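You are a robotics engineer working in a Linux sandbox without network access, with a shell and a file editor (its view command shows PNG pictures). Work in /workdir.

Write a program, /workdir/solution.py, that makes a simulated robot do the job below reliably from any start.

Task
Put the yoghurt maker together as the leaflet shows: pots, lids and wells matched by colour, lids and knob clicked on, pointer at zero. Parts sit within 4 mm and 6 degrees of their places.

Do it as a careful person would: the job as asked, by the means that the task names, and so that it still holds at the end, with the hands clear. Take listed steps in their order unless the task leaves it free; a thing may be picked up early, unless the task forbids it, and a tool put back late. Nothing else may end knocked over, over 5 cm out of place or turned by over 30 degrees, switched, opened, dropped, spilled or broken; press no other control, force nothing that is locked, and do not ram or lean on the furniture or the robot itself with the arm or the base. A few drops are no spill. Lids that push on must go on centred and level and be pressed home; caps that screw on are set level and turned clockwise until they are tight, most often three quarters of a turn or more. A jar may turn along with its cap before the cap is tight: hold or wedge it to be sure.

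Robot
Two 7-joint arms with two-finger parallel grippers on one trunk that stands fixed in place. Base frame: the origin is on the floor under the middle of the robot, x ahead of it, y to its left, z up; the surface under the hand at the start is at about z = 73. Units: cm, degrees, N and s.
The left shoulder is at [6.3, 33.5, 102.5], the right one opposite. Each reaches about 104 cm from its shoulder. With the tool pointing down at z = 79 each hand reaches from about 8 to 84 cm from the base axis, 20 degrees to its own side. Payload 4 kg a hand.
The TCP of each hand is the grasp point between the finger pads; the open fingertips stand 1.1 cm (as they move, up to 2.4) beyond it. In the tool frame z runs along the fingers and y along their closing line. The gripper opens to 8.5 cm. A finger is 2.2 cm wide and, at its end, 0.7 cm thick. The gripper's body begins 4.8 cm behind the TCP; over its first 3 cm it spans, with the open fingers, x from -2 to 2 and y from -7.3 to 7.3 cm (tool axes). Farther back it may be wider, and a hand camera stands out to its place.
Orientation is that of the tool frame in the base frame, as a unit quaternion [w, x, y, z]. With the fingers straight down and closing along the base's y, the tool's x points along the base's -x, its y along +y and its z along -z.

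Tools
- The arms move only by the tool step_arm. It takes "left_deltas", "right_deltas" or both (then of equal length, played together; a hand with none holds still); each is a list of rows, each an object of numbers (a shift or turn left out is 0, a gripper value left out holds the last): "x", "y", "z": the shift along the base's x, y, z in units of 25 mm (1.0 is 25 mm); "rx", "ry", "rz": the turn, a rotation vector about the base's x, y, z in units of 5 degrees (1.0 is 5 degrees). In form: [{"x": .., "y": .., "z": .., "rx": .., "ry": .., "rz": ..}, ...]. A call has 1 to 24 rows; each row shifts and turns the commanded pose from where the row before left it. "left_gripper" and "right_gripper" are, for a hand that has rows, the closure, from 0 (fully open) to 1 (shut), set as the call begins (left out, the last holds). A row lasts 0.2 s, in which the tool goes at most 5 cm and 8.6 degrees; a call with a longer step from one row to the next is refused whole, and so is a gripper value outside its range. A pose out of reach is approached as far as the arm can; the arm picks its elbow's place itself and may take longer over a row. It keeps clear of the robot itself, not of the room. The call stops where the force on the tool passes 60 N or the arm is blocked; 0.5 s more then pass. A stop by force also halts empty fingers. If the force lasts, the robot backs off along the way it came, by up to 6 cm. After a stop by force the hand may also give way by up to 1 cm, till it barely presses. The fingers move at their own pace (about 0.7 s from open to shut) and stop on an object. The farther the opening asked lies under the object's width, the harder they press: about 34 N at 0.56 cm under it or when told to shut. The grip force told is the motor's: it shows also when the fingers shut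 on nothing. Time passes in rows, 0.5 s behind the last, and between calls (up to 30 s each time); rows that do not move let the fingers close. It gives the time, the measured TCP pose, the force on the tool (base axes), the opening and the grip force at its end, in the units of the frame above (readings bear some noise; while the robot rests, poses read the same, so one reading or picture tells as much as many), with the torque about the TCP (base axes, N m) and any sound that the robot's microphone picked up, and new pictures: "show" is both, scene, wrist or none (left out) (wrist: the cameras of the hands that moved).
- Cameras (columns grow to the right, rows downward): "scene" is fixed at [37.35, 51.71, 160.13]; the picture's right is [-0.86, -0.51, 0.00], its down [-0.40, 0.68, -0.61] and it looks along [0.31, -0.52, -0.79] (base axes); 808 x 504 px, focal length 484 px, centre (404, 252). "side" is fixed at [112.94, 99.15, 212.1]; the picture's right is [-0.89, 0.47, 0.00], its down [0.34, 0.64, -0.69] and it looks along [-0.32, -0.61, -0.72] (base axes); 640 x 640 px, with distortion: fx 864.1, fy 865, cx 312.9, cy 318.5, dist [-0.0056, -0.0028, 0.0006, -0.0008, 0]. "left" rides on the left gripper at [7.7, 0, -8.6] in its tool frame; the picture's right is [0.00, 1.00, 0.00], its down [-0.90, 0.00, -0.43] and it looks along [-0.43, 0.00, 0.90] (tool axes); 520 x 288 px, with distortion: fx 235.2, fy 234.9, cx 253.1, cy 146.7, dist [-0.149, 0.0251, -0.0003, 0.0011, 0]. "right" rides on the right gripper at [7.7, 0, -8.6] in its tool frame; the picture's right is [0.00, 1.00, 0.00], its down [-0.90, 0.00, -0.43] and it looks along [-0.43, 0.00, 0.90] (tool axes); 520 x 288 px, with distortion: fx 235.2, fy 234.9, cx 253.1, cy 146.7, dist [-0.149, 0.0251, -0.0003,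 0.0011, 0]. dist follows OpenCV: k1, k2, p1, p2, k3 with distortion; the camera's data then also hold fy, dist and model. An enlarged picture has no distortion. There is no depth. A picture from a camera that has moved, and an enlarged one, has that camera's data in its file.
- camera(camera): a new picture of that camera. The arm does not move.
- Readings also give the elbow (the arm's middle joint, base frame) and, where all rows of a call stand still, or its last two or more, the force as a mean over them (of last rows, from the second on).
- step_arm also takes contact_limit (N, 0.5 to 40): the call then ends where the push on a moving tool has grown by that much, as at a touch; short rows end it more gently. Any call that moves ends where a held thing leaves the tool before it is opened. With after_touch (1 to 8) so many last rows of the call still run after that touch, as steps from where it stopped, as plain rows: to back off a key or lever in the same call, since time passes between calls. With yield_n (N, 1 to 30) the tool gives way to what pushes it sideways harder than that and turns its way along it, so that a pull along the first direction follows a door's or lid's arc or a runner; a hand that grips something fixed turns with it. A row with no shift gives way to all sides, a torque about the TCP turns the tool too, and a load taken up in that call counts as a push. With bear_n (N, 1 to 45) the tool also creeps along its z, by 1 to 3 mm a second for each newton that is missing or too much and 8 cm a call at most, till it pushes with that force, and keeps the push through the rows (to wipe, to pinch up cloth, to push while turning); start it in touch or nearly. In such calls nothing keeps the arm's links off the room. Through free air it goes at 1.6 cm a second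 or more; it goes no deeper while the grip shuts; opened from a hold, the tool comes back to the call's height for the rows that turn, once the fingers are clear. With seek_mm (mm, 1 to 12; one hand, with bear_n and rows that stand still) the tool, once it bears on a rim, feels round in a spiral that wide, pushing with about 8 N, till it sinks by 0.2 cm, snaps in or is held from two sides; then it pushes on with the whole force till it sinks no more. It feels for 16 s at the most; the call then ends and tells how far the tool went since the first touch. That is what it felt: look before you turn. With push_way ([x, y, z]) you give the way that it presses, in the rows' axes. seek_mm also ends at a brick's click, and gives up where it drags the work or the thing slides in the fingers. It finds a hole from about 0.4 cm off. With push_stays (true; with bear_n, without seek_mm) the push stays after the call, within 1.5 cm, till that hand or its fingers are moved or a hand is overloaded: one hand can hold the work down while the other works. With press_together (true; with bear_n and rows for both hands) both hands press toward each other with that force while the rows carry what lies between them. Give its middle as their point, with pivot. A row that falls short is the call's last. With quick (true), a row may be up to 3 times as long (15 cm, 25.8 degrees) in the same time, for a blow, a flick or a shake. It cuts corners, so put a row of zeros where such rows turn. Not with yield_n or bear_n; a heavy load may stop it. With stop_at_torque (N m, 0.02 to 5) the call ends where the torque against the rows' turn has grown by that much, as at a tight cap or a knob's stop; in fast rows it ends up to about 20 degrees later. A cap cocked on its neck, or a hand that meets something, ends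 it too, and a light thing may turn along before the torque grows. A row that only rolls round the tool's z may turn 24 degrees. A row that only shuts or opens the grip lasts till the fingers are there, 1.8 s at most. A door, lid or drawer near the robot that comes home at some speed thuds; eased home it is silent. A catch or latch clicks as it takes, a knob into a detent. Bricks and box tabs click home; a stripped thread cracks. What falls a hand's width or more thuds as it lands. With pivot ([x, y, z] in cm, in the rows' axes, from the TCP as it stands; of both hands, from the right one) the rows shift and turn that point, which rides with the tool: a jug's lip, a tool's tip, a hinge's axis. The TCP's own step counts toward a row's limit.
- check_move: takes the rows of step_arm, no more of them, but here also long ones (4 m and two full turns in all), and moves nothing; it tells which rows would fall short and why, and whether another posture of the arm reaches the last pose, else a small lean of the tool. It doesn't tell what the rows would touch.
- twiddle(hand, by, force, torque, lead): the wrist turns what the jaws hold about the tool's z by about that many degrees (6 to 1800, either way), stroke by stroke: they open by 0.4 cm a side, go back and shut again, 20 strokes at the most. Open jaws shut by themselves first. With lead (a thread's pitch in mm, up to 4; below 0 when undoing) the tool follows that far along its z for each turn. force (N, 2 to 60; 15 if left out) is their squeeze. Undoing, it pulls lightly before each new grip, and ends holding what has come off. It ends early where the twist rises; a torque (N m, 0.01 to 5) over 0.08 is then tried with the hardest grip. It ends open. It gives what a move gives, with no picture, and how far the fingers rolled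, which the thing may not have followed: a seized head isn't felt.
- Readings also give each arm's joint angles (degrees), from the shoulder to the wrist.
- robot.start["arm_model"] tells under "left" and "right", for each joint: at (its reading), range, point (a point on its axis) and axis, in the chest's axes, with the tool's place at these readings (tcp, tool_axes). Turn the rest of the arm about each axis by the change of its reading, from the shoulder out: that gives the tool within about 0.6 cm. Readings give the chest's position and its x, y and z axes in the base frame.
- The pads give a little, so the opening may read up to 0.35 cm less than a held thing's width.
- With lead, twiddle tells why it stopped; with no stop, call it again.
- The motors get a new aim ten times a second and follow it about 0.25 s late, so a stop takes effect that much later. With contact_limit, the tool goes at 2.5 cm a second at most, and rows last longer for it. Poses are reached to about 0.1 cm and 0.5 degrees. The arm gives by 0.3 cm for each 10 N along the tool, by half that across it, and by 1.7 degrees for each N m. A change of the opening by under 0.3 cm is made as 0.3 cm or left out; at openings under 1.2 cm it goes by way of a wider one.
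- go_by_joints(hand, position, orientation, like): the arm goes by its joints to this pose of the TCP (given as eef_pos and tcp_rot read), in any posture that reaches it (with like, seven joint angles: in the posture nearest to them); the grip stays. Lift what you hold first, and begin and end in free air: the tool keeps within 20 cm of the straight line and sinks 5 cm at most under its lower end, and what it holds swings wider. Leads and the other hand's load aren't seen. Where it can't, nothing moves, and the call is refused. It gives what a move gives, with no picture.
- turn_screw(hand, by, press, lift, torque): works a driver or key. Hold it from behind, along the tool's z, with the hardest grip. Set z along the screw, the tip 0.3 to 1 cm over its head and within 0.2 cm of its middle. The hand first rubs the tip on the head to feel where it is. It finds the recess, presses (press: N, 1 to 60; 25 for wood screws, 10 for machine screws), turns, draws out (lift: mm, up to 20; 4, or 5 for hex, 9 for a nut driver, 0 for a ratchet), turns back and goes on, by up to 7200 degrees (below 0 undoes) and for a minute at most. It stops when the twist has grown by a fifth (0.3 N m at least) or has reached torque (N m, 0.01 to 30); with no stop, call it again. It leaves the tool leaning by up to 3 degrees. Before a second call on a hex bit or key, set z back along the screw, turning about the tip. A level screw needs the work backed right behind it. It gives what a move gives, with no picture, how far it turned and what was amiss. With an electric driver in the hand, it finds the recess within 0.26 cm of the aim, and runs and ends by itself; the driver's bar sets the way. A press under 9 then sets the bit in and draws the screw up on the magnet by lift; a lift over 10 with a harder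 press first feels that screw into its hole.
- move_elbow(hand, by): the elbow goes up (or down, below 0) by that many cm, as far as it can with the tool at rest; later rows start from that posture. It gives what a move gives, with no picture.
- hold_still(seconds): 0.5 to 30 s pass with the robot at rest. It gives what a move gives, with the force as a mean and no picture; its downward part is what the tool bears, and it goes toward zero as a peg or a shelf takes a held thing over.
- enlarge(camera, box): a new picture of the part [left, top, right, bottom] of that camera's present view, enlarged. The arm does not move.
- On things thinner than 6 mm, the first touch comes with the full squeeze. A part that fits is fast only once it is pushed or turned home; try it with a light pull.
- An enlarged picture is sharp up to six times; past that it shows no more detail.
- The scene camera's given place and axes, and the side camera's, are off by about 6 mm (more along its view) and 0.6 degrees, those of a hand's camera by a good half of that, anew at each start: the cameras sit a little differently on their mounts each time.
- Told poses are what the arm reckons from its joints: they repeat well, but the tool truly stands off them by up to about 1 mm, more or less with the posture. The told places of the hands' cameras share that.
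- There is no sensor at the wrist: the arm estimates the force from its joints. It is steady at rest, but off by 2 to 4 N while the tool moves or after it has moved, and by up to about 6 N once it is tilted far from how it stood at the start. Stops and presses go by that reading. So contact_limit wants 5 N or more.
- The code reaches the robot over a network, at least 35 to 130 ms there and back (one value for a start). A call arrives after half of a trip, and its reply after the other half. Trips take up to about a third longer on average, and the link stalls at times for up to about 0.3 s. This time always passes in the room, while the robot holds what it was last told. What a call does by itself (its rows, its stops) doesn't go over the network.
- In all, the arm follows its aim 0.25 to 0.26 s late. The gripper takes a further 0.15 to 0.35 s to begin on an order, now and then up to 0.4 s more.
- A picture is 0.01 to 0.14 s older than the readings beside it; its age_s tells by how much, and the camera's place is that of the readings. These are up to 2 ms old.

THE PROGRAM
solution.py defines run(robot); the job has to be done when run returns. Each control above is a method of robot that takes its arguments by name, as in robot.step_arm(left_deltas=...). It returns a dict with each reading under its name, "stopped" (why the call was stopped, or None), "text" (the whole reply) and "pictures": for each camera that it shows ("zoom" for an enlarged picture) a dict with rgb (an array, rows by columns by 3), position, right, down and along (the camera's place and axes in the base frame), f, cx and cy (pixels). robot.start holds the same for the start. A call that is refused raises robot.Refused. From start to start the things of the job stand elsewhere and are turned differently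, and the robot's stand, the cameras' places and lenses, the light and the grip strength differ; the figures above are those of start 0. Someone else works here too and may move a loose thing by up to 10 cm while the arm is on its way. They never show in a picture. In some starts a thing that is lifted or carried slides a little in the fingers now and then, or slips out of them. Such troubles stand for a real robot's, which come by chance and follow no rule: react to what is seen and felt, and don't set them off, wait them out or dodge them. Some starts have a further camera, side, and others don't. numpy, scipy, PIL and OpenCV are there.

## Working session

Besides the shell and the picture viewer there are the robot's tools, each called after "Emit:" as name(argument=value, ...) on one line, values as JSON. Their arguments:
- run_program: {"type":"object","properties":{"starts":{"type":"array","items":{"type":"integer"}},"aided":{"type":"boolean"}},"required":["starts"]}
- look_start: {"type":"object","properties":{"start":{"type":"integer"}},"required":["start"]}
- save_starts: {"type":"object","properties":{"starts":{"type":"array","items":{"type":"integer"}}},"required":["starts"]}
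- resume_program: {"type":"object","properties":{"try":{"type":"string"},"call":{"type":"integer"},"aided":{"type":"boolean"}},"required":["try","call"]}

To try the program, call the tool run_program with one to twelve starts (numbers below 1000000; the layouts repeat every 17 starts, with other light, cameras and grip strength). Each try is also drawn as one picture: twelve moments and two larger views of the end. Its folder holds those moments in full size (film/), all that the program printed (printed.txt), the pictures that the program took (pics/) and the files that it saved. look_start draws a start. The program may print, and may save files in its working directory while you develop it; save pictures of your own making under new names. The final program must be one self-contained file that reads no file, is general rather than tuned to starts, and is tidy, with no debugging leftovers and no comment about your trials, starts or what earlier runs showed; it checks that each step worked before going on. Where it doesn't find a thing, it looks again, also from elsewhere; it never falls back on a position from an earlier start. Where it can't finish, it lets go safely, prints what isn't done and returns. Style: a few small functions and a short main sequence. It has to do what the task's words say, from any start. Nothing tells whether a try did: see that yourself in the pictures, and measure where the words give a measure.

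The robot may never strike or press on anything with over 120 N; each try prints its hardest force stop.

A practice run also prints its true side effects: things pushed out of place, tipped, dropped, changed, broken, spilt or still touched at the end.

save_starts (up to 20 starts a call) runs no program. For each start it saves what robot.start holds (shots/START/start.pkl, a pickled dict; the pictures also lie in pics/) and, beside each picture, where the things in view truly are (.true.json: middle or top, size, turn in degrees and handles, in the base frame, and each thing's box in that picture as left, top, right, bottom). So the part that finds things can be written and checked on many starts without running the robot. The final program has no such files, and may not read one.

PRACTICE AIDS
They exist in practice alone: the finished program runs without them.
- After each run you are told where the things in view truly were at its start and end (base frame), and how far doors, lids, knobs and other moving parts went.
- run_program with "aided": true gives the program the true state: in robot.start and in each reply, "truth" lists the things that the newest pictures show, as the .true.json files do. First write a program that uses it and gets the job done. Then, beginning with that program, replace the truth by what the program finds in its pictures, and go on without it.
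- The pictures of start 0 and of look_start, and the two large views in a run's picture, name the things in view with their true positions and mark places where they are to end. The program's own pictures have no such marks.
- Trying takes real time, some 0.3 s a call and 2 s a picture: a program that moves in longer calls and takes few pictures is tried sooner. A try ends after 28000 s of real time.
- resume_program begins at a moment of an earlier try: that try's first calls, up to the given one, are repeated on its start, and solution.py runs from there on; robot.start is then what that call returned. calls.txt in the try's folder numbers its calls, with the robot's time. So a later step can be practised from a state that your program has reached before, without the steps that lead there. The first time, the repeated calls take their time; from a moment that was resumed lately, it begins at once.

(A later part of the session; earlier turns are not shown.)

View /tmp/m.png

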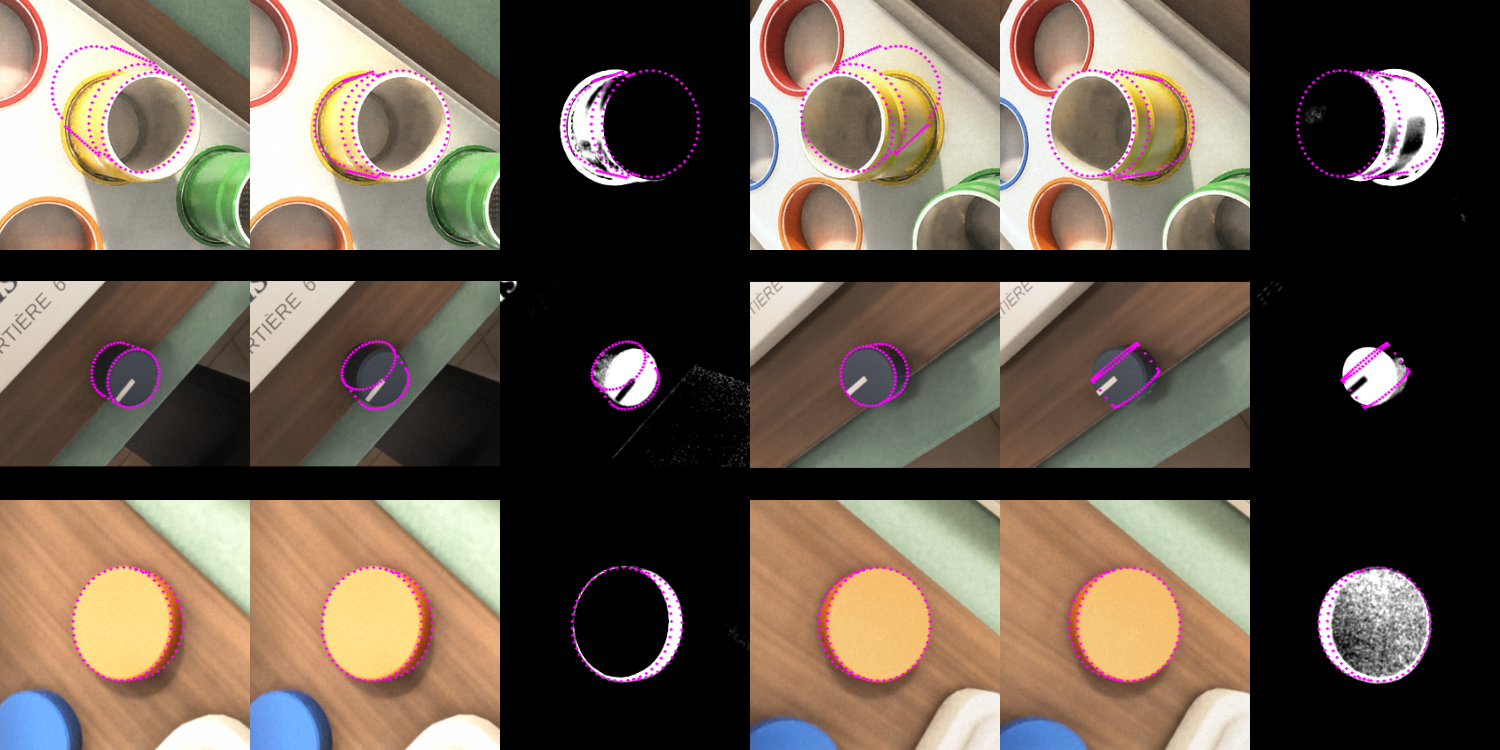

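```bash
cd /workdir; cat src/c_parts.py
```

```text
# ---------------------------------------------------------------- the parts

class Part:
    """A round part: pose is where it was last seen, seat is its place in the maker's frame."""
    radius = half = foot = bevel = shoulder = 0  # half its height, and how far under its middle it stands
    symmetry, snaps, hollow = 15, False, False
    vividness = .5  # how much its paint counts beside its edges when it is looked for
    leeway, slack = .55, .9  # how far aside it may be seen when seated, and how far above its seat it may be felt

    def __init__(self, paint, seat, under=None):
        self.paint, self.seat, self.under, self.opening = paint, seat, under, 2 * self.radius + 1.4
        self.name = (paint + ' ') * (paint in PAINTS) + type(self).__name__.lower()
        self.pose, self.misses, self.clicked, self.done = None, [], False, False

    def lose(self, reason):
        """Notes that the part isn't where it was thought to be."""
        self.misses.append(self.pose[:3, 3])
        self.pose = None
        raise Setback(reason)

    def lowest(self, centre, axis):
        return centre[..., 2] - self.half * np.abs(axis[..., 2]) - self.radius * np.hypot(axis[..., 0], axis[..., 1])

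    def distance(self, points):
        """How far the points are from the part and from the room under it."""
        points = local(self.pose, np.maximum(points, [-np.inf, -np.inf, self.pose[2, 3]]))
        aside, along = np.hypot(points[..., 0], points[..., 1]) - self.radius, np.abs(points[..., 2]) - self.half
        return np.hypot(np.maximum(aside, 0), np.maximum(along, 0))

    def clashes(self, T, other):
        """Whether this pose would put the part into the room that the other one takes."""
        if other.pose is None or other is self.under:
            return False
        x, y, z = (T - other.pose)[:3, 3]
        return np.hypot(x, y) < .7 * (self.radius + other.radius) and abs(z) < .9 * (self.half + other.half)

    def grip(self, slant):
        """The tool's pose in the part's frame, with the fingers closing along y and slanting from the part's axis."""
        axes = turn([0, slant, 0]) @ FLIP[:3, :3]
        sin, end = np.sin(np.radians(slant)), 1 if abs(slant) < 100 else -1
        if self.hollow:
            level, aside, beyond = 1.4, 0, 1.8
        elif abs(sin) > .8:
            level, aside, beyond = 0, 0, 1.0
        else:
            aside, beyond = np.clip(1.4 * sin, -.7, .7), 0
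            level = .3 - self.half + (1.1 - abs(aside)) * abs(sin)
        return pose(end * level * UP - axes @ [end * aside, 0, finger_reach(2 * self.radius) - beyond], axes)

    def outline(self, T, eye, painted=False):
        """The edges that the eye sees, or only those where the paint ends."""
        radial, spot = heading(np.arange(0, 360, 7.5)), local(T, eye)
        near, pieces = radial @ spot > self.radius, []
        for end in (1, -1):
            facing, mouth = end * spot[2] > self.half, painted and self.hollow and end > 0
            arc = radial[near if mouth or not facing else ~near | (not painted)]
            points = arc * (self.radius - self.bevel) + end * self.half * UP
            pieces.append((points, np.cross(UP, arc), 0 * arc + UP if mouth else arc))
        if self.hollow and not painted:
            arc = radial[near]
            pieces.append((arc * (self.radius - self.bevel / 2) + self.shoulder * UP, np.cross(UP, arc), arc))
        if near.any():
            aside = np.degrees(np.arccos(self.radius / np.hypot(*spot[:2])))
            levels = np.tile(np.linspace(-.85, .85, int(5 * self.half)) * self.half, 2)[:, None]
            sides = np.repeat(heading(bearing(spot) + np.array([aside, -aside])), len(levels) // 2, 0)
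            radii = self.radius - self.bevel * (levels > self.shoulder)
            pieces.append((sides * radii + levels * UP, 0 * sides + UP, sides))
        return across(T, eye, *map(np.vstack, zip(*pieces)))

    def overlap(self, centres, axes, views):
        """For each centre and axis: how well the part's painted shape covers that paint in the pictures, 0 to 1."""
        window = lattice(*[np.linspace(-1.7, 1.7, 16) * self.radius] * 2, [0])
        both, either = np.zeros((len(centres), len(axes))), 20
        for view in views:
            facing = swing(UP, view.pose[:3, 3] - centres.mean(0))
            paint = view.sample(self.paint, centres[:, None] + window @ facing.T)
            tilted = axes @ facing
            way, cos = heading(bearing(tilted)), tilted[:, 2:]
            along, aside, end = way @ window.T, np.cross(UP, way) @ window.T, self.half * np.sqrt(np.abs(1 - cos ** 2))
            bulge = np.sqrt(np.maximum(self.radius ** 2 - aside ** 2, 0))
            shape = (bulge > 0) & (np.abs(along) < end + np.abs(cos) * bulge)
            if self.hollow:
                shape &= np.abs(along - end) > cos * bulge
            shape, seen, paint = shape.T.astype(np.float32), np.isfinite(paint), np.nan_to_num(paint)
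            both, either = both + paint @ shape, either + paint @ (1 - shape) + seen @ shape
        return both / either

    def fit_edges(self, T, views, basis):
        reaches = np.maximum([.5, .4, .3, .25, .2, .15, .15], 2.5 * pixel_size(views, T))
        return fit(T, self.outline, 'any', views, reaches, basis)

    def polish(self, T, views, basis=AXIAL):
        """Fits the outline to edges of any kind; gives a score (0 to 1) that weighs the paint too, and the pose."""
        match, T = self.fit_edges(T, views, basis)
        return match * self.overlap(T[None, :3, 3], T[None, :3, 2], views).item() ** self.vividness, T

    def refine(self, T, views):
        """Draws a rough pose to the paint, then polishes it."""
        _, T = fit(T, lambda T, eye: self.outline(T, eye, True), self.paint, views,
                   np.array([.4, .3, .25, .2]) * self.radius, AXIAL if self.paint in PAINTS else SHIFTS)
        return self.polish(T, views)

    def search(self, views, region):
        """The poses in which the part may lie within this region of the grid, each with its score."""
        seen = overhead(views, self.paint, BOARD + self.half)
        patch = ndimage.gaussian_filter(seen, 1.2 * self.radius) - ndimage.gaussian_filter(seen, 4 * self.radius)
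        peaks = (patch == ndimage.maximum_filter(patch, 9)) & (patch > .02) & region
        return self.search_near(views, GRID[peaks][np.argsort(-patch[peaks])[:6]])

    def search_near(self, views, spots):
        around = heading(np.arange(0, 360, 30))
        axes = unit(np.vstack([UP, -UP, around, around[::2] + 2 * UP, around[1::2] + .8 * UP]))
        shifts, guesses = lattice(*[np.linspace(-1, 1, 7) * self.radius] * 2, np.arange(TABLE + .7, 84, .75)), []
        for spot in spots:
            centres = spot * [1, 1, 0] + shifts
            near = [view for view in views if np.isfinite(view.sample(self.paint, centres[::20])).any()]
            scores = self.overlap(centres, axes, near) * (self.lowest(centres[:, None], axes) > TABLE - .5)
            for rank, axis in enumerate([0, *np.argsort(-scores.max(0))[:6]] if near else []):
                T = pose(centres[scores[:, axis].argmax()], swing(UP, axes[axis]))
                guesses.append((scores[:, axis].max() - .04 * rank, T, near))
        return [self.refine(T, near) for _, T, near in sorted(guesses, key=score, reverse=True)[:8]]

    def measure(self, views):
        """The score and the exact pose from close pictures of the place where the part was seen."""
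        match, T = max(self.polish(self.pose, views), self.refine(self.pose, views), key=score)
        match, T = max([(match + .03, T), *self.search_near(views, [self.pose[:3, 3]])], key=score)
        if self.hollow:
            match, T = max((match, T), self.refine(T @ FLIP, views), key=score)
        elif T[2, 2] < 0:
            T = T @ FLIP
        if angle(T[:3, 2], UP) < 10:
            T = self.polish(pose(T[:3, 3], swing(T[:3, 2], UP) @ T[:3, :3]), views, SHIFTS)[1]
            for level in (TABLE, BOARD):
                if -.95 < T[2, 3] - self.foot - level < .4:
                    T[2, 3] = level + self.foot
        return match, T


class Pot(Part):
    radius, half, foot, bevel, shoulder, hollow = 2.63, 3.4, 3.4, .23, 2.15, True

    def fit_edges(self, T, views, basis):
        """Where the mouth is in sight, the inner edge of its white rim is the surest guide."""
        found = [super().fit_edges(T, views, basis)]
        if pixel_size(views, T) < .08 and all(angle(local(T, view.pose[:3, 3]), UP) < 55 for view in views):
            rim = rings(-2.21, [self.half * UP])
            found.append(fit(T, rim, 'white', views, (1, .7, .5, .3, .2, .15, .15), basis))
        return max(found, key=score)


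class Cap(Part):
    """A flat part that clicks on; only its faces tell which way up it is."""
    snaps = True

    def measure(self, views):
        match, T = super().measure(views)
        return match, max(self.face(T, views), self.face(T @ FLIP, views), key=score)[1]


class Lid(Cap):
    radius, half, foot, slack, vividness = 2.85, .7, .7, .55, 1

    def face(self, T, views):
        """How clearly the hollow shows at the foot, and the pose."""
        views = [view for view in views if angle(local(T, view.pose[:3, 3]), -UP) < 76]
        if not views:
            return .1, T
        spokes = heading(np.arange(0, 360, 10.0))[:, None] * np.linspace(1.2, 2.55, 14)[:, None] - self.half * UP
        light = np.array([view.sample('any', apply(T, spokes)).sum(-1) for view in views])
        steps = np.nan_to_num(np.abs(light[..., 2:] - light[..., :-2]) / mean_seen(light, None))
        return np.median(steps.max(-1)), T


class Knob(Cap):
    radius, half, foot, slack, symmetry = 1.5, .9, .9, .4, 360

    def face(self, T, views):
        """How clearly the white pointer shows on the top, and the pose spun till its x runs along the pointer."""
        def light(T, points):
            return np.array([view.sample('white', apply(T, points + (self.half + .05) * UP)) / 5 for view in views])

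        views = [view for view in views if angle(local(T, view.pose[:3, 3]), UP) < 76]
        if not views:
            return .13, T
        along, aside = np.linspace(.35, 1.15, 9), np.linspace(-.45, .45, 31)
        spokes = mean_seen(light(T, heading(np.arange(0, 360, 3.0))[:, None] * along[:, None]), (0, 2), 1e-3)
        T = T @ spin(3 * ndimage.uniform_filter1d(spokes, 7, mode='wrap').argmax())
        bar = np.nan_to_num(light(T, lattice(along, aside, [0]))).reshape(-1, 9, 31)
        bar = np.maximum(bar - (np.median(bar, 2, keepdims=True) + bar.max(2, keepdims=True)) / 2, 1e-6)
        slope = np.polyfit(along, np.mean(bar @ aside / bar.sum(2), 0), 1)[0]
        return spokes.max() - np.median(spokes), T @ spin(np.degrees(np.arctan(slope)))


class Cover(Part):
    """The clear cover counts as its white handle, with the shell hanging under it."""
    radius, half, foot, symmetry, leeway = 1.6, .8, 9.6, 180, .3
    shell = np.array([[-8.75, -12.65, -9.6], [8.75, 12.65, -1.1]])

    def lowest(self, centre, axis):
        return centre[..., 2] - self.foot - 1

    def distance(self, points):
        return np.minimum(super().distance(points), box_distance(local(self.pose, points), self.shell))

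    def shell_outline(self, T, eye):
        corners = np.array([(1, 1), (-1, 1), (-1, -1), (1, -1)]) * (self.shell[1, :2] - .1)
        sides = np.roll(corners, -1, 0) - corners
        ring = (corners + np.linspace(.15, .85, 16)[:, None, None] * sides).reshape(-1, 2)
        points = np.vstack([np.c_[ring, np.full(64, z)] for z in self.shell[:, 2] - [.2, .65]])
        return across(T, eye, points, np.tile(np.c_[sides, np.zeros(4)], (32, 1)), points * [1, 1, 0])

    def refine(self, T, views):
        white, T = fit(T, rings(self.radius, [self.half * UP]), self.paint, views, (1, .8, .6, .4, .3), SHIFTS)
        match, T = self.fit_edges(T, views, SHIFTS)
        return np.sqrt(white * match), T

    def align(self, match, T, views):
        """Turns the pose about the handle till the shell's edges match; the score drops where they don't."""
        guesses = [fit(T @ spin(yaw), self.shell_outline, 'any', views, (.8, .4), FREE[5:]) for yaw in range(0, 180, 8)]
        edges, T = max(guesses, key=score)
        return match * min(3.5 * edges, 1), fit(T, self.shell_outline, 'any', views, (.8, .6, .4, .3, .3), TURNS)[1]

    def search(self, views, region):
        """Looks for white discs that the pictures show in the same place."""
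        radius, levels = np.hypot(*np.mgrid[-5:6, -5:6]) / 2, np.arange(TABLE + self.foot + .4, 91, .7)
        disc, ring, contrast = np.uint8(radius < 1.1), np.uint8(np.abs(radius - 2.4) < .3), []
        for z in levels:
            lights = [view.sample(self.paint, GRID + z * UP) for view in views]
            contrasts = [cv2.erode(np.nan_to_num(light, nan=9), disc) - cv2.dilate(np.nan_to_num(light), ring)
                         + 0 * light for light in lights]
            contrast.append(mean_seen(np.clip(contrasts, 0, .7), doubt=1.5) * region)
        contrast, centres = np.array(contrast), np.array([GRID + (z - self.half) * UP for z in levels])
        peaks = (contrast == ndimage.maximum_filter(contrast, (3, 7, 7))) & (contrast > .02)
        found = [self.refine(pose(centre), views) for centre in centres[peaks][np.argsort(-contrast[peaks])[:25]]]
        distinct = {tuple(T[:3, 3] // 4): (match, T) for match, T in sorted(found, key=score)}
        return [self.align(match, T, views) for match, T in sorted(distinct.values(), key=score)[-6:]]

    def measure(self, views):
        match, T = self.align(*self.refine(self.pose, views), views)
        near = np.linalg.norm((GRID - self.pose[:3, 3])[..., :2], axis=-1) < 12
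        match, T = max([(match + .05, T), *self.search(views, near)], key=score)
        if angle(T[:3, 2], UP) < 2.5:
            T = pose(T[:3, 3], swing(T[:3, 2], UP) @ T[:3, :3])
        return match, self.refine(T, views)[1]


def leaflet_order():
    parts = []
    for row in (list(WELLS)[:3], list(WELLS)[3:]):
        pots = [Pot(paint, pose(WELLS[paint] + 1.5 * UP)) for paint in row]
        parts += pots + [Lid(pot.paint, raised(pot.seat, 3), under=pot) for pot in pots]
    return parts + [Knob('slate', pose(SHAFT - .9 * UP) @ spin(90)), Cover('white', pose(7.7 * UP))]
```

```bash
cd /workdir; cat src/a_head.py src/b_see.py
```

```text
"""Puts the yoghurt maker together: pots and lids row by row, then the timer knob, then the clear cover.

Lengths are cm and angles degrees. A pose is a 4 x 4 matrix in the robot's base frame. A part's own z runs from its
foot to its top, and the knob's own x runs along its pointer. The maker's own frame lies in the middle of its tray.
"""
import collections
import contextlib
import itertools

import cv2
import numpy as np
from scipy import ndimage, spatial
from scipy.spatial.transform import Rotation

UP = np.array([0.0, 0.0, 1.0])
FLIP = np.diag([1.0, -1, -1, 1])
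TABLE, BOARD, TRAY, CLEAR = 73.0, 74.5, 79.0, 86.5
# In the maker's own frame: its board, deck and tray as boxes, the table's near edge, the wall and the leaflet's foot.
BLOCKS = np.array([[(-19.9, -43, -20), (13.1, 43, BOARD - TRAY)], [(-14.1, -13.3, -20), (9.5, 13.3, -1.9)],
                   [(-8.2, -12, -20), (8.2, 12, 0)]])
EDGE, WALL, LEAFLET = -24.0, -63.0, (15.0, -11.0)
WELLS = {'green': (3.9, -8, 0), 'yellow': (3.9, 0, 0), 'red': (3.9, 8, 0),
         'purple': (-3.9, -8, 0), 'orange': (-3.9, 0, 0), 'blue': (-3.9, 8, 0)}
WELL_RIM, SHAFT = 3.15, (-11.5, -7.5, 0)
# The range of hues and the least saturation.
PAINTS = {'red': (-15, 17, .45), 'orange': (17, 34, .54), 'yellow': (35, 66, .4),
          'green': (66, 135, .27), 'blue': (195, 252, .24), 'purple': (258, 345, .22)}


class Setback(Exception):
    """A step didn't work out; the part is to be looked for and tried again."""


# ---------------------------------------------------------------- geometry

def unit(v):
    return v / np.maximum(np.linalg.norm(v, axis=-1, keepdims=True), 1e-9)


def angle(a, b):
    return np.degrees(np.arccos(np.clip(np.sum(unit(a) * unit(b), -1), -1, 1)))


def heading(degrees):
    a = np.radians(degrees)
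    return np.stack([np.cos(a), np.sin(a), 0 * a], -1)


def bearing(v):
    return np.degrees(np.arctan2(v[..., 1], v[..., 0]))


def wrap(degrees):
    return (degrees + 180) % 360 - 180


def turn(degrees):
    return Rotation.from_rotvec(degrees, degrees=True).as_matrix()


def swing(a, b):
    """The least rotation that takes direction a to direction b."""
    return turn(unit(np.cross(a, b) + [1e-8, 0, 0]) * angle(a, b))


def pose(position=(0, 0, 0), axes=np.eye(3)):
    T = np.eye(4)
    T[:3, :3], T[:3, 3] = axes, position
    return T


def apply(T, points):
    return points @ T[:3, :3].T + T[:3, 3]


def local(T, points):
    return (points - T[:3, 3]) @ T[:3, :3]


def raised(T, height):
    return pose(height * UP) @ T


def spin(degrees):
    return pose(axes=turn(degrees * UP))


def spins(step):
    return np.array([spin(degrees) for degrees in range(0, 360, step)])


def lattice(*axes):
    return np.stack(np.meshgrid(*axes, indexing='ij'), -1).reshape(-1, len(axes))


def box_distance(points, box):
    beyond = np.abs(points - box.mean(0)) - (box[1] - box[0]) / 2
    return np.linalg.norm(np.maximum(beyond, 0), axis=-1)


def score(candidate):
    return candidate[0]


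def finger_reach(width):
    """How far the fingertips stand beyond the TCP."""
    return np.interp(width, [3, 5.7, 7.5, 8.5], [2.4, 1.95, 1.5, 1.1])


def hand_boxes(width):
    """The hand as boxes (two opposite corners each) in the tool frame; the first six are the fingers."""
    tip, gap = finger_reach(width), width / 2
    finger = [((-1.1, gap, tip - .7), (1.1, gap + .7, tip)), ((-1.1, gap, tip - 4), (1.1, gap + 1.35, tip - .7)),
              ((-1.5, gap, -9.4), (1.5, gap + 3.2, tip - 4.2))]
    body = [((-2, -7, -9.4), (2, 7, -7)), ((-2, -4.3, -10), (2, 4.3, -4.8)), ((-3.6, -3.6, -32), (3.6, 3.6, -10)),
            ((-5.5, -1.5, -12), (-3, 1.5, -8.5)), ((3.5, -1.4, -12.5), (9.8, 1.4, -8.5)),
            ((3.5, -5, -16.6), (7.7, 5, -14))]
    return np.array([np.array(box) * [1, side, 1] for box in finger for side in (1, -1)] + body)


# ---------------------------------------------------------------- seeing

# What a fit may change: each row is a shift and a turn in the thing's own axes.
FREE = np.eye(6)
FLAT, AXIAL, SHIFTS, TURNS = FREE[[0, 1, 5]], FREE[:5], FREE[:3], FREE[3:]
GRID = lattice(np.arange(20, 95, .5), np.arange(-75, 75, .5), [0]).reshape(150, 300, 3)


def likeness(rgb, paint):
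    """How much each pixel looks like the paint; 'any' keeps all three colours, for edges of any kind."""
    hue, saturation, value = cv2.split(cv2.cvtColor(rgb, cv2.COLOR_RGB2HSV))
    if paint in PAINTS:
        first, last, least = PAINTS[paint]
        glare = np.clip((value - .8) / .15, 0, 1)  # overexposure yellows and pales a colour
        inside = (last - first) / 2 - np.abs(wrap(hue - 7 * glare - (first + last) / 2))
        return np.clip(.5 + inside / 4, 0, 1) * np.clip(.5 + (saturation * (1 + .4 * glare) - least) / .14, 0, 1)
    if paint == 'slate':
        blueness = (rgb[..., 2] - rgb[..., :2].max(2)) / (value + .1)
        return np.clip([.4 + 8 * blueness, (.55 - saturation) * 10, (.85 - value) * 5], 0, 1).prod(0)
    gain = max(5, 1.8 / (rgb.mean() + .02))
    return {'white': gain * rgb.min(2), 'dark': 1 - rgb.min(2), 'any': gain * rgb}[paint]


class View:
    """A picture of a hand camera, with the place that it was taken from."""

    def __init__(self, arm, picture):
        self.arm, self.picture, self.maps = arm, picture, {}
        axes = np.stack([picture[key] for key in ('right', 'down', 'along')], 1)
        self.told = pose(picture['position'], Rotation.from_matrix(axes).as_matrix())
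        fingers = np.zeros(picture['rgb'].shape[:2], np.uint8)
        for box in hand_boxes(arm.width)[:6]:
            corners = self.project(apply(arm.pose, lattice(*box.T)))
            cv2.fillConvexPoly(fingers, cv2.convexHull(np.clip(corners, -5000, 5000).astype(np.int32)), 1)
        self.hidden = cv2.dilate(fingers, np.ones((7, 7))) > 0

    @property
    def pose(self):
        return self.told @ self.arm.mount

    def project(self, points):
        p, seen = self.picture, local(self.pose, points)
        x, y = np.moveaxis(seen[..., :2] / np.maximum(seen[..., 2:], .1), -1, 0)
        k1, k2, p1, p2, k3 = p.get('dist', np.zeros(5))
        r2 = x * x + y * y
        scale = 1 + r2 * (k1 + r2 * (k2 + r2 * k3))
        x, y = x * scale + 2 * p1 * x * y + p2 * (r2 + 2 * x * x), y * scale + p1 * (r2 + 2 * y * y) + 2 * p2 * x * y
        return np.stack([p['f'] * x + p['cx'], p.get('fy', p['f']) * y + p['cy']], -1) - .5

    def sample(self, paint, points):
        """The likeness to the paint at these points; nan where they are out of sight."""
        key = (paint, *self.arm.white)
        if key not in self.maps:
            rgb = cv2.GaussianBlur((self.picture['rgb'] / 255 / self.arm.white).astype(np.float32), (0, 0), .7)
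            self.maps[key] = likeness(rgb, paint).astype(np.float32)
            self.maps[key][self.hidden] = np.nan
        shape = points.shape[:-1] + self.maps[key].shape[2:]
        if not len(points):
            return np.zeros(shape)
        at = self.project(points).astype(np.float32).reshape(len(points), -1, 2)
        return cv2.remap(self.maps[key], at, None, cv2.INTER_LINEAR, borderValue=(np.nan,) * 3).reshape(shape)


def mean_seen(values, axis=0, doubt=.5):
    return np.nansum(values, axis) / (np.isfinite(values).sum(axis) + doubt)


def pixel_size(views, T):
    return np.median([np.linalg.norm(view.pose[:3, 3] - T[:3, 3]) / view.picture['f'] for view in views])


def overhead(views, paint, z):
    """The paint as if seen from above on a plane at this height."""
    return mean_seen(np.array([view.sample(paint, GRID + z * UP) for view in views]))


def across(T, eye, points, tangents, outward):
    """Outline points given in a thing's own frame, and their outward normals as seen from the eye."""
    normals = unit(np.cross(tangents, points - local(T, eye)))
    return apply(T, points), normals * np.sign(np.sum(normals * outward, 1))[:, None] @ T[:3, :3].T


def rings(radius, centres):
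    """The outline of level rings, as a function of the pose and the eye; a radius below 0 makes it face inward."""
    radial = np.tile(heading(np.arange(0, 360, 15.0)), (len(centres), 1))
    points = np.repeat(centres, 24, 0) + radius * radial
    return lambda T, eye: across(T, eye, points, np.cross(UP, radial), radial)


def find_edges(view, paint, points, normals, reach):
    """Looks across the expected outline; gives the points in sight, how far off the edge lies and how clear it is."""
    offsets = np.linspace(-1.5, 1.5, 31) * reach
    profile = view.sample(paint, points[:, None] + offsets[:, None] * normals[:, None])
    step = np.array([1, 2, 3, 3, 2, 0, -2, -3, -3, -2, -1]) / 11
    drop = ndimage.correlate1d(profile, step, axis=1, mode='nearest')
    drop = np.linalg.norm(drop, axis=2) if drop.ndim > 2 else drop
    seen, drop = np.isfinite(drop[:, 15]), np.nan_to_num(drop)
    best = 5 + np.argmax((drop * (1 - .4 * (offsets / reach) ** 2))[:, 5:-5], 1)
    before, peak, after = (drop[np.arange(len(best)), best + k] for k in (-1, 0, 1))
    shift = np.clip((after - before) / np.maximum(4 * peak - 2 * before - 2 * after, 1e-6), -.5, .5)
    return points[seen], normals[seen], (offsets[best] + shift * reach / 10)[seen], np.clip(peak, 0, 1)[seen]


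def nudge(T, step):
    """The pose shifted and turned (by radians) in its own axes."""
    return T @ pose(step[:3], Rotation.from_rotvec(step[3:]).as_matrix())


def slopes(T, points, normals):
    normals = normals @ T[:3, :3]
    return np.hstack([normals, np.cross(local(T, points), normals)])


def basis_in(T, shifts, turns=()):
    """A basis for fit from directions in the base frame."""
    return np.array([[*way @ T[:3, :3], 0, 0, 0] for way in shifts] + [[0, 0, 0, *way @ T[:3, :3]] for way in turns])


def fit(T, outline, paint, views, reaches, basis, calibrate=False):
    """Moves a pose within the basis till its outline lies on the pictures' edges; gives the match (0 to 1) and it."""
    for reach in reaches:
        found = []
        for view in views:
            points, normals, offset, clear = find_edges(view, paint, *outline(T, view.pose[:3, 3]), reach)
            rows = np.hstack([slopes(T, points, normals) @ basis.T, -calibrate * slopes(view.pose, points, normals)])
            found.append((rows, offset, clear))
        rows, offset, clear = map(np.concatenate, zip(*found))
        if len(rows) < 12:
            return 0.0, T
        step = np.zeros(rows.shape[1])
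        for scale in (1, .5, .3, .3):
            weighted = rows.T * (clear / (1 + ((offset - rows @ step) / (scale * reach)) ** 2)) ** 2
            step = np.linalg.solve(weighted @ rows + .1 * np.eye(len(step)), weighted @ offset)
        T = nudge(T, step[:-6] @ basis)
        views[0].arm.mount = nudge(views[0].arm.mount, step[-6:])
    return float(np.mean(clear * (np.abs(offset - rows @ step) < reach / 2))), T


def fit_wells(maker, views, calibrate=False):
    outline = rings(WELL_RIM, list(WELLS.values()))
    return fit(maker, outline, 'dark', views, (1, .8, .6, .4, .3, .2, .2, .2), FLAT, calibrate)


def find_maker(views):
    """Searches the pictures for the six coloured wells; gives the maker's pose."""
    ring = np.abs(np.hypot(*np.mgrid[-9:10, -9:10]) / 2 - 2.75) < .5
    kernel = ring / ring.sum() - ~ring / (~ring).sum()
    ringed = {paint: np.maximum(cv2.filter2D(overhead(views, paint, TRAY), -1, kernel), 0) ** .5 for paint in WELLS}
    best = (0, 0, 0)
    for yaw in range(-180, 180, 4):
        match = np.mean([np.roll(ringed[paint], np.round(-2 * turn(yaw * UP) @ well)[:2].astype(int), (0, 1))
                         for paint, well in WELLS.items()], 0)
        best = max(best, (match.max(), match.argmax(), yaw))
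    if best[0] < .2:
        raise Setback('the maker is not in sight')
    return fit_wells(pose(GRID.reshape(-1, 3)[best[1]] + TRAY * UP) @ spin(best[2]), views)[1]


def calibrate(arm, maker, views):
    """Learns from the tray how the arm's camera sits and tints; gives the maker's pose."""
    match, maker = fit_wells(maker, views, calibrate=True)
    if match < .06:
        arm.mount = np.eye(4)
        raise Setback('the wells are not clearly seen')
    blank = apply(maker, lattice([-.5, 0, .5], np.arange(-10, 10.1, .5), [0]))
    colours = np.vstack([cv2.remap(view.picture['rgb'], view.project(blank).astype(np.float32)[None], None, 1)[0]
                         for view in views])
    colours = colours[(colours.min(1) > 60) & (colours.max(1) < 250)]
    if len(colours) > 30:
        arm.white = np.median(colours / colours.mean(1, keepdims=True), 0)
    return maker
```

```bash
cd /workdir; cat src/d_arm.py src/e_plan.py
```

```text
# ---------------------------------------------------------------- moving

def frame(lean, yaw):
    """Tool axes with the fingers down and the camera toward yaw, then leant by a level vector of degrees."""
    return turn(np.cross(lean, UP)) @ turn(yaw * UP) @ FLIP[:3, :3]


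def lean_and_yaw(T):
    lean = unit(T[:3, 2] * [1, 1, 0]) * angle(T[:3, 2], -UP)
    return lean, bearing(turn(np.cross(UP, lean)) @ T[:3, 0])


class Arm:
    """One arm with its camera; part is what it holds, and held is that part's pose in the tool frame."""

    def __init__(self, robot, name):
        self.robot, self.name = robot, name
        model = robot.start['arm_model'][name]
        joints = np.array([*model['point'], model['tcp']])
        self.shoulder = robot.start['chest position'] + joints[1]
        self.links = np.linalg.norm(np.diff(joints[1::2], axis=0), axis=1)
        self.roll_sign = np.sign(np.dot(model['axis'][6], joints[6] - joints[7]))
        self.home = pose((45, 1.25 * self.shoulder[1], 103), frame(0 * UP, 0))
        self.mount, self.white, self.part, self.held, self.clicked = np.eye(4), np.ones(3), None, None, False
        self.read(robot.start)
        self.first_pose, self.first_view = self.pose, View(self, robot.start['pictures'][name])

    def read(self, reply):
        axes = Rotation.from_quat(np.roll(reply[self.name + '_tcp_rot'], -1)).as_matrix()
        self.pose, self.width = pose(reply[self.name + '_eef_pos'], axes), reply[self.name + '_grip_width']
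        self.joints, self.elbow = reply[self.name + '_joint angles'], reply[self.name + '_elbow'] - self.shoulder
        heard = ' '.join(line for line in reply['text'].splitlines() if line.startswith('heard'))
        if 'snap' in heard or 'pop' in heard:
            self.clicked = heard.rfind('snap') > heard.rfind('pop')

    def step(self, rows=({},), **options):
        """One call of step_arm; gives why it stopped, or None."""
        reply = self.robot.step_arm(**{self.name + '_deltas': list(rows)}, **options)
        self.read(reply)
        if self.part and self.width < 2 * self.part.radius - .8:
            self.part.pose = self.part = None
            raise Setback('it slipped out of the fingers')
        return reply['stopped']

    def grip(self, opening):
        self.part = None
        self.step(**{self.name + '_gripper': float(np.clip(1 - opening / 8.5, 0, 1))})

    def press(self, force, rows=[{}] * 5, **options):
        self.step(rows, bear_n=force, push_way=[0, 0, -1], **options)

    def wrist(self, tools):
        return tools[..., :3, 3] - self.links[2] * tools[..., :3, 2] - self.shoulder

    def rows_to(self, goal, stride=4.5):
        """The rows that go straight to the goal, rolling the way round that the last joint allows."""
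        (lean, yaw), (goal_lean, goal_yaw) = lean_and_yaw(self.pose), lean_and_yaw(goal)
        now, neutral = bearing(self.wrist(self.pose)) + self.roll_sign * self.joints[6], bearing(self.wrist(goal))
        yaw, goal_yaw = now + wrap(yaw - now), neutral + wrap(goal_yaw - neutral)
        shift, swung = (goal - self.pose)[:3, 3], np.linalg.norm(goal_lean - lean) + abs(goal_yaw - yaw)
        count = 1 + int(max(np.linalg.norm(shift) / stride, swung / 8))
        path = list(map(frame, np.linspace(lean, goal_lean, count + 1), np.linspace(yaw, goal_yaw, count + 1)))
        turns = [Rotation.from_matrix(b @ a.T).as_rotvec(degrees=True) / 5 for a, b in zip(path, path[1:])]
        return [dict(zip(('x', 'y', 'z', 'rx', 'ry', 'rz'), np.r_[shift / count / 2.5, t].tolist())) for t in turns]

    def move(self, goal, stride=4.5, **options):
        """Goes straight to the goal; tells whether it was stopped."""
        rows = self.rows_to(goal, stride)
        return any(self.step((rows + [{}])[first:first + 24], **options) for first in range(0, len(rows), 24))

    def miss(self, goal):
        """How far the tool is from the goal, with 6 degrees counting as 1 cm."""
        gap = np.linalg.inv(goal) @ self.pose
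        return max(np.linalg.norm(gap[:3, 3]), np.degrees(Rotation.from_matrix(gap[:3, :3]).magnitude()) / 6)

    def settle(self, goal, within=.1):
        for _ in range(3):
            if self.miss(goal) > within and self.move(goal):
                raise Setback(f'the {self.name} arm was stopped')
        if self.miss(goal) > within + .5:
            raise Setback(f'the {self.name} arm fell short')

    def lower(self, goal, stride=.5):
        """Goes slowly to the goal; tells whether it touched something on the way."""
        return self.move(goal, stride, contact_limit=8)

    def aloft(self, T):
        """The pose raised till the hand and its load pass over everything on the table."""
        lowest = apply(T, np.vstack([lattice(*box.T) for box in hand_boxes(0)]))[:, 2].min()
        if self.part:
            load = T @ self.held
            lowest = min(lowest, self.part.lowest(load[:3, 3], load[:3, 2]))
        return raised(T, max(CLEAR - lowest, 0))

    def rise(self):
        if self.miss(self.aloft(self.pose)) > .5:
            self.move(self.aloft(self.pose), stride=2.5)

    def travel(self, goal, within=1.0):
        """Rises, then goes over everything to the place above the goal, in short legs that keep the elbow up."""
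        self.rise()
        rows = self.rows_to(self.aloft(goal))
        for first in range(0, len(rows), 4):
            if self.step(rows[first:first + 4]):
                raise Setback(f'the {self.name} arm was stopped')
            if abs(self.elbow @ unit(np.cross(UP, self.wrist(self.pose)))) > 6.5:
                self.read(self.robot.move_elbow(hand=self.name, by=20))
        self.settle(self.aloft(goal), within)

    def unwind(self):
        """Goes home by the joints if the wrist has flipped over."""
        if self.joints[5] < 0 or abs(self.joints[4]) > 110:
            self.move(raised(self.pose, 8))
            quaternion = np.roll(Rotation.from_matrix(self.home[:3, :3]).as_quat(), 1)
            self.read(self.robot.go_by_joints(hand=self.name, position=self.home[:3, 3].tolist(),
                                              orientation=quaternion.tolist(), like=[0, 15, 0, 90, 0, 75, 0]))

    def look(self, target=None, size=0):
        """A picture of the hand's camera; with a target, enlarged to this many cm around it."""
        if target is None:
            return View(self, self.robot.camera(camera=self.name)['pictures'][self.name])
        lens, target = self.first_view, apply(self.first_pose, local(self.pose, target))
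        half = lens.picture['f'] * size / local(lens.pose, target)[2]
        limit = np.array(lens.picture['rgb'].shape[1::-1])
        centre = np.clip(lens.project(target), 0, limit)
        box = np.r_[np.maximum(centre - half, 0), np.minimum(centre + half, limit)]
        return View(self, self.robot.enlarge(camera=self.name, box=box.tolist())['pictures']['zoom'])

    def strain(self, tools, maker):
        """A cost for how awkward each tool pose is with the elbow up; infinite where the arm can't take it."""
        wrist, (upper, fore, _), (_, y, z) = self.wrist(tools), self.links, tools[:, :3, :3].transpose(2, 0, 1)
        near, way = np.linalg.norm(wrist, axis=1, keepdims=True), unit(wrist)
        far = np.maximum(near[:, 0], np.linalg.norm(wrist + np.maximum(CLEAR + 4 - tools[:, 2, 3:], 0) * UP, axis=1))
        along = (upper ** 2 - fore ** 2 + near ** 2) / (2 * near)
        elbow = way * along + unit(UP - way * way[:, 2:]) * np.sqrt(np.maximum(upper ** 2 - along ** 2, 0))
        forearm, outward = wrist - elbow, np.sum(elbow * unit(wrist * [1, 1, 0]), 1)
        dip, lean = 90 - angle(z, np.cross(np.cross(UP, wrist), forearm)), angle(z, -UP)
        elbow_room, wrist_room = local(maker, self.shoulder + np.array([elbow, wrist]))[..., 1] - WALL
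        hand, other_hand = np.array([tools[:, :2, 3], (self.shoulder + wrist)[:, :2]]), self.home[:2, 3] * [1, -1]
        excess = np.array([  # each is 0 where it begins to matter and 1 at its limit
            (far - upper - fore + 13) / 11.5,  # the arm stretched out
            (42 - near[:, 0]) / 12,  # the arm folded up
            (10 - outward) / 10,  # the elbow behind the shoulder
            (angle(forearm, z) - 90) / 24,  # the wrist bent
            (40 - dip) / 25,  # the wrist about to flip over
            angle(np.cross(z, forearm), y) / 155,  # the last joint rolled
            (22 - hand[1, :, 0]) / 10,  # the wrist near the trunk
            (25 - elbow_room) / 14, (18 - wrist_room) / 12,  # either near the wall
            (32 - np.linalg.norm(hand - other_hand, axis=2).min(0)) / 12])  # near the other hand
        cost = 5 * np.sum(np.maximum(excess, 0) ** 3, 0) + (lean / 25) ** 2
        return np.where((excess.max(0) < 1) & (lean < 62), cost, np.inf)


# ---------------------------------------------------------------- planning

def hand_points(shut, opened):
    """Points on the hand's surface, with the fingers at both of these widths."""
    boxes, points = [*hand_boxes(shut)[:2], *hand_boxes(opened)], []
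    for box, spacing in zip(boxes, [.8] * 4 + [1.2] * 2 + [2.2] * 9):
        inside = lattice(*[np.linspace(a, b, 2 + int(abs(b - a) / spacing)) for a, b in box.T])
        points.append(inside[np.isclose(inside[:, None], box).any((1, 2))])
    return np.vstack(points)


def square_up(T, closing):
    """The part's pose spun about its axis till its y runs along this closing line."""
    return T @ spin(bearing(closing @ T[:3, :3]) - 90)


def cheapest(plans, trouble):
    """The plan with the least cost, which comes first in each."""
    if not np.isfinite(min(map(score, plans), default=np.inf)):
        raise Setback(trouble)
    return min(plans, key=score)[1:]


class Bench:
    """What is known of the table; doubt grows with each setback and varies the plans."""

    def __init__(self, robot):
        self.arms, self.parts = [Arm(robot, 'right'), Arm(robot, 'left')], leaflet_order()
        self.maker, self.busy, self.doubt, self.random = None, None, 0, np.random.default_rng(0)

    def use(self, arm):
        """Gets the other arm out of this one's way."""
        for other in self.arms:
            if other is not arm and other.miss(other.home) > 3:
                other.travel(other.home, 3)
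        self.busy = arm

    def gaps(self, points, but):
        """How far the points are from the table, the wall, the leaflet, the maker and each part but one."""
        around = local(self.maker, points)
        x, y, z = np.moveaxis(around, -1, 0)
        leaflet = np.maximum(.9 * (LEAFLET[0] + .5 * (z + TRAY - TABLE) - x), LEAFLET[1] - y)
        low, high = points.reshape(-1, 3).min(0) - 18, points.reshape(-1, 3).max(0) + 18
        others = [part for part in self.parts if part is not but and part.pose is not None
                  and np.all((low < part.pose[:3, 3]) & (part.pose[:3, 3] < high))]
        return np.array([points[..., 2] - TABLE, y - WALL, np.maximum(leaflet, .5 + leaflet / 8),
                         *[box_distance(around, block) for block in BLOCKS],
                         *[part.distance(points) for part in others]])

    def room(self, points, but):
        """How far the points are from whatever stands on the table, and from its near edge."""
        gaps = np.delete(self.gaps(points, but), [0, 3], 0)
        return np.minimum(gaps.min(0), local(self.maker, points)[..., 0] - EDGE)

    def cost(self, arm, tools, part, gripping=True):
        """A cost for each tool pose, from the arm's strain and the hand's clearance; infinite where it can't be."""
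        cost = arm.strain(tools, self.maker) + 1.5 * (arm is not self.busy)
        cost += self.random.uniform(0, self.doubt, len(tools))
        within = np.isfinite(cost)
        if within.any():
            points = hand_points(2 * part.radius * gripping, part.opening * gripping)
            points = points @ tools[within, :3, :3].transpose(0, 2, 1) + tools[within, None, :3, 3]
            gaps = self.gaps(points, part).min(2)
            cost[within] += np.where(gaps.min(0) > .1, 8 * np.exp(-gaps / .35).sum(0), np.inf)
        return cost

    def seats(self, part):
        """The poses in which the part is rightly seated."""
        return self.maker @ part.seat @ spins(part.symmetry)

    def misfit(self, part):
        """Whether the part was seen on its seat, and by how many degrees it is turned from its place."""
        gaps = np.linalg.inv(self.seats(part)) @ part.pose
        (x, y, z), twist = gaps[0, :3, 3], min(bearing(gaps[:, :3, 0]), key=abs) * (part.symmetry > 15)
        if part.clicked:
            return np.linalg.norm([x, y, z]) < 1.5, twist
        level = angle(gaps[0, :3, 2], UP) < (22 if part.snaps else 6)  # a press levels a cocked lid
        return np.hypot(x, y) < part.leeway and abs(z) < .65 and level, twist

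    def free_spots(self, part, size):
        """Some flat spots with this much room around them, and their costs."""
        spots = lattice(np.arange(-16, 24, 2.0), np.arange(WALL + 10, -WALL - 8, 2.0), [BOARD - TRAY])
        on_board = box_distance(spots, BLOCKS[0] + [(4, 4, 0), (-4, -4, 0)]) == 0
        flat = on_board | (box_distance(spots, BLOCKS[0]) > size)
        spots = apply(self.maker, spots - (BOARD - TABLE) * ~on_board[:, None] * UP)[flat]
        room = self.room(spots + 2 * UP, part) - size
        costs = 4 / (1 + np.abs(room)) + .04 * np.linalg.norm(spots - self.maker[:3, 3], axis=1)
        spread = []
        for cost, spot in sorted(zip(costs[room > .5], spots[room > .5]), key=score):
            if all(np.linalg.norm(spot - other) > 5 for _, other in spread):
                spread.append((cost, spot))
        return spread[:30]

    def rests(self, part):
        """Poses in which the part can be set down, upright or lying handy for the next grip, and their costs."""
        spots = list(itertools.product(self.free_spots(part, 15.5 if isinstance(part, Cover) else 4), spins(30)))
        poses = np.array([pose(spot) @ yaw for (_, spot), yaw in spots]).reshape(-1, 4, 4)
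        costs, upright = np.array([cost for (cost, _), _ in spots]), raised(poses, part.foot)
        if isinstance(part, Cover):
            return upright, costs
        lying = raised(poses, part.radius) @ pose(axes=turn([0, 90, 0]))
        handy = np.min([self.cost(arm, lying @ part.grip(slant) @ roll, part) + 22 * (slant == -90)
                        for arm, slant, roll in itertools.product(self.arms, (-45, -90), spins(180))], 0)
        lying_costs = costs + 22 + np.minimum(handy, 40)
        return np.vstack([upright, lying, lying @ spin(180)]), np.r_[costs, lying_costs, lying_costs]

    def plan_grip(self, part, goal):
        """The arm and the tool pose to pick the part with, and whether that grip can take it to the goal too."""
        level = square_up(part.pose, np.cross(UP, part.pose[:3, 2]) + [0, 1e-6, 0])
        turns, picks, plans = np.linalg.inv(part.pose) @ level @ spins(15), [], []
        for arm, slant in itertools.product(self.arms, range(-150, 151, 10)):
            grips = turns @ part.grip(slant)
            tools = part.pose @ grips
            fair = (np.abs(tools[:, 2, 1]) < .06) & (tools[:, 2, 2] < -.55)
            costs = np.full(len(tools), np.inf)
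            costs[fair] = self.cost(arm, tools[fair], part)
            if np.isfinite(costs).any():
                picks.append((costs.min(), arm, slant, tools[costs.argmin()]))
            if np.isfinite(costs).any() and abs(slant) <= 50:
                seating = self.cost(arm, goal @ grips, part) + (slant / 15) ** 2
                costs += np.tile(seating.reshape(-1, part.symmetry // 15).min(0), 360 // part.symmetry)
                plans.append((costs.min(), arm, tools[costs.argmin()], True))
        detour = 20 if angle(part.pose[:3, 2], UP) < 10 else 6
        rests, rest_costs = self.rests(part)
        for cost, arm, slant, tool in sorted(picks, key=score):
            if len(rests) and cost + detour + 5 < min(map(score, plans), default=np.inf):
                resting = self.cost(arm, rests @ part.grip(slant), part) + rest_costs
                plans.append((cost + detour + resting.min(), arm, tool, False))
        return cheapest(plans, 'the fingers find no room around it')

    def plan_place(self, arm, poses, costs=0):
        """The tool pose that puts the held part into the one of these poses that suits the arm best."""
        tools = poses @ np.linalg.inv(arm.held)
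        costs = costs + self.cost(arm, tools, arm.part)
        return cheapest(list(zip(costs, tools)), 'the hand finds no room to put it')[0]

    def plan_touch(self, part, spot):
        """The arm and the tool pose that set the shut fingertips on this spot of the part."""
        plans = []
        for arm, slant in itertools.product(self.arms, (0, -15, 15, -30, 30)):
            axes = turn([0, slant, 0]) @ FLIP[:3, :3]
            tools = pose(spot) @ spins(30) @ pose(-axes @ [np.sign(slant), 0, finger_reach(0)], axes)
            costs = self.cost(arm, tools, part, gripping=False) + abs(slant) / 3
            plans.append((costs.min(), arm, tools[costs.argmin()]))
        return cheapest(plans, 'the fingertips do not get at it')

    def plan_drag(self, part):
        """The level direction in which the part can slide to the most room."""
        centre, ways = part.pose[:3, 3], heading(np.arange(0, 360, 15))
        foot = centre * [1, 1, 0] + (part.lowest(centre, part.pose[:3, 2]) + .7) * UP
        paths = foot + ways[:, None] * np.arange(1, 7)[:, None]
        room = np.minimum(self.room(paths, part), 5) - .1 * np.linalg.norm(paths - self.maker[:3, 3], axis=2)
        costs = self.random.uniform(0, self.doubt, len(ways)) - room.sum(1)
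        costs[self.gaps(paths, part).min((0, 2)) <= 0] = np.inf
        return cheapest(list(zip(costs, ways)), 'it is hemmed in')[0]

    def plan_looks(self, part):
        """An arm and two tool poses that see the part from different sides."""
        centre, distance, plans = part.pose[:3, 3], 24 if isinstance(part, Cover) else 16, []
        for arm in self.arms:
            out = bearing(centre - arm.shoulder)
            leans = lattice(np.arange(-20, 56, 7.5), np.arange(-30, 31, 7.5), [0]) @ turn(out * UP).T
            tools = np.array([arm.aloft(pose(centre - distance * R[:, 2], R)) for R in (frame(v, out) for v in leans)])
            costs = .5 * self.cost(arm, tools, part) + .5 * (arm is not self.busy)
            rays = unit((tools @ np.linalg.inv(arm.first_pose) @ arm.first_view.pose)[:, :3, 3] - centre)
            one, two = rays[:, None], rays[None]
            pairs = costs[:, None] + costs + ((angle(one, two) - 50) / 6) ** 2 + (angle(one + two, UP) / 10) ** 2
            pairs -= 10 * np.abs((one - two) @ (part.pose[:3, 2] * [1, 1, 0]))
            plans.append((pairs.min(), arm, tools[list(np.unravel_index(pairs.argmin(), pairs.shape))]))
        return cheapest(plans, 'it is out of reach')
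```

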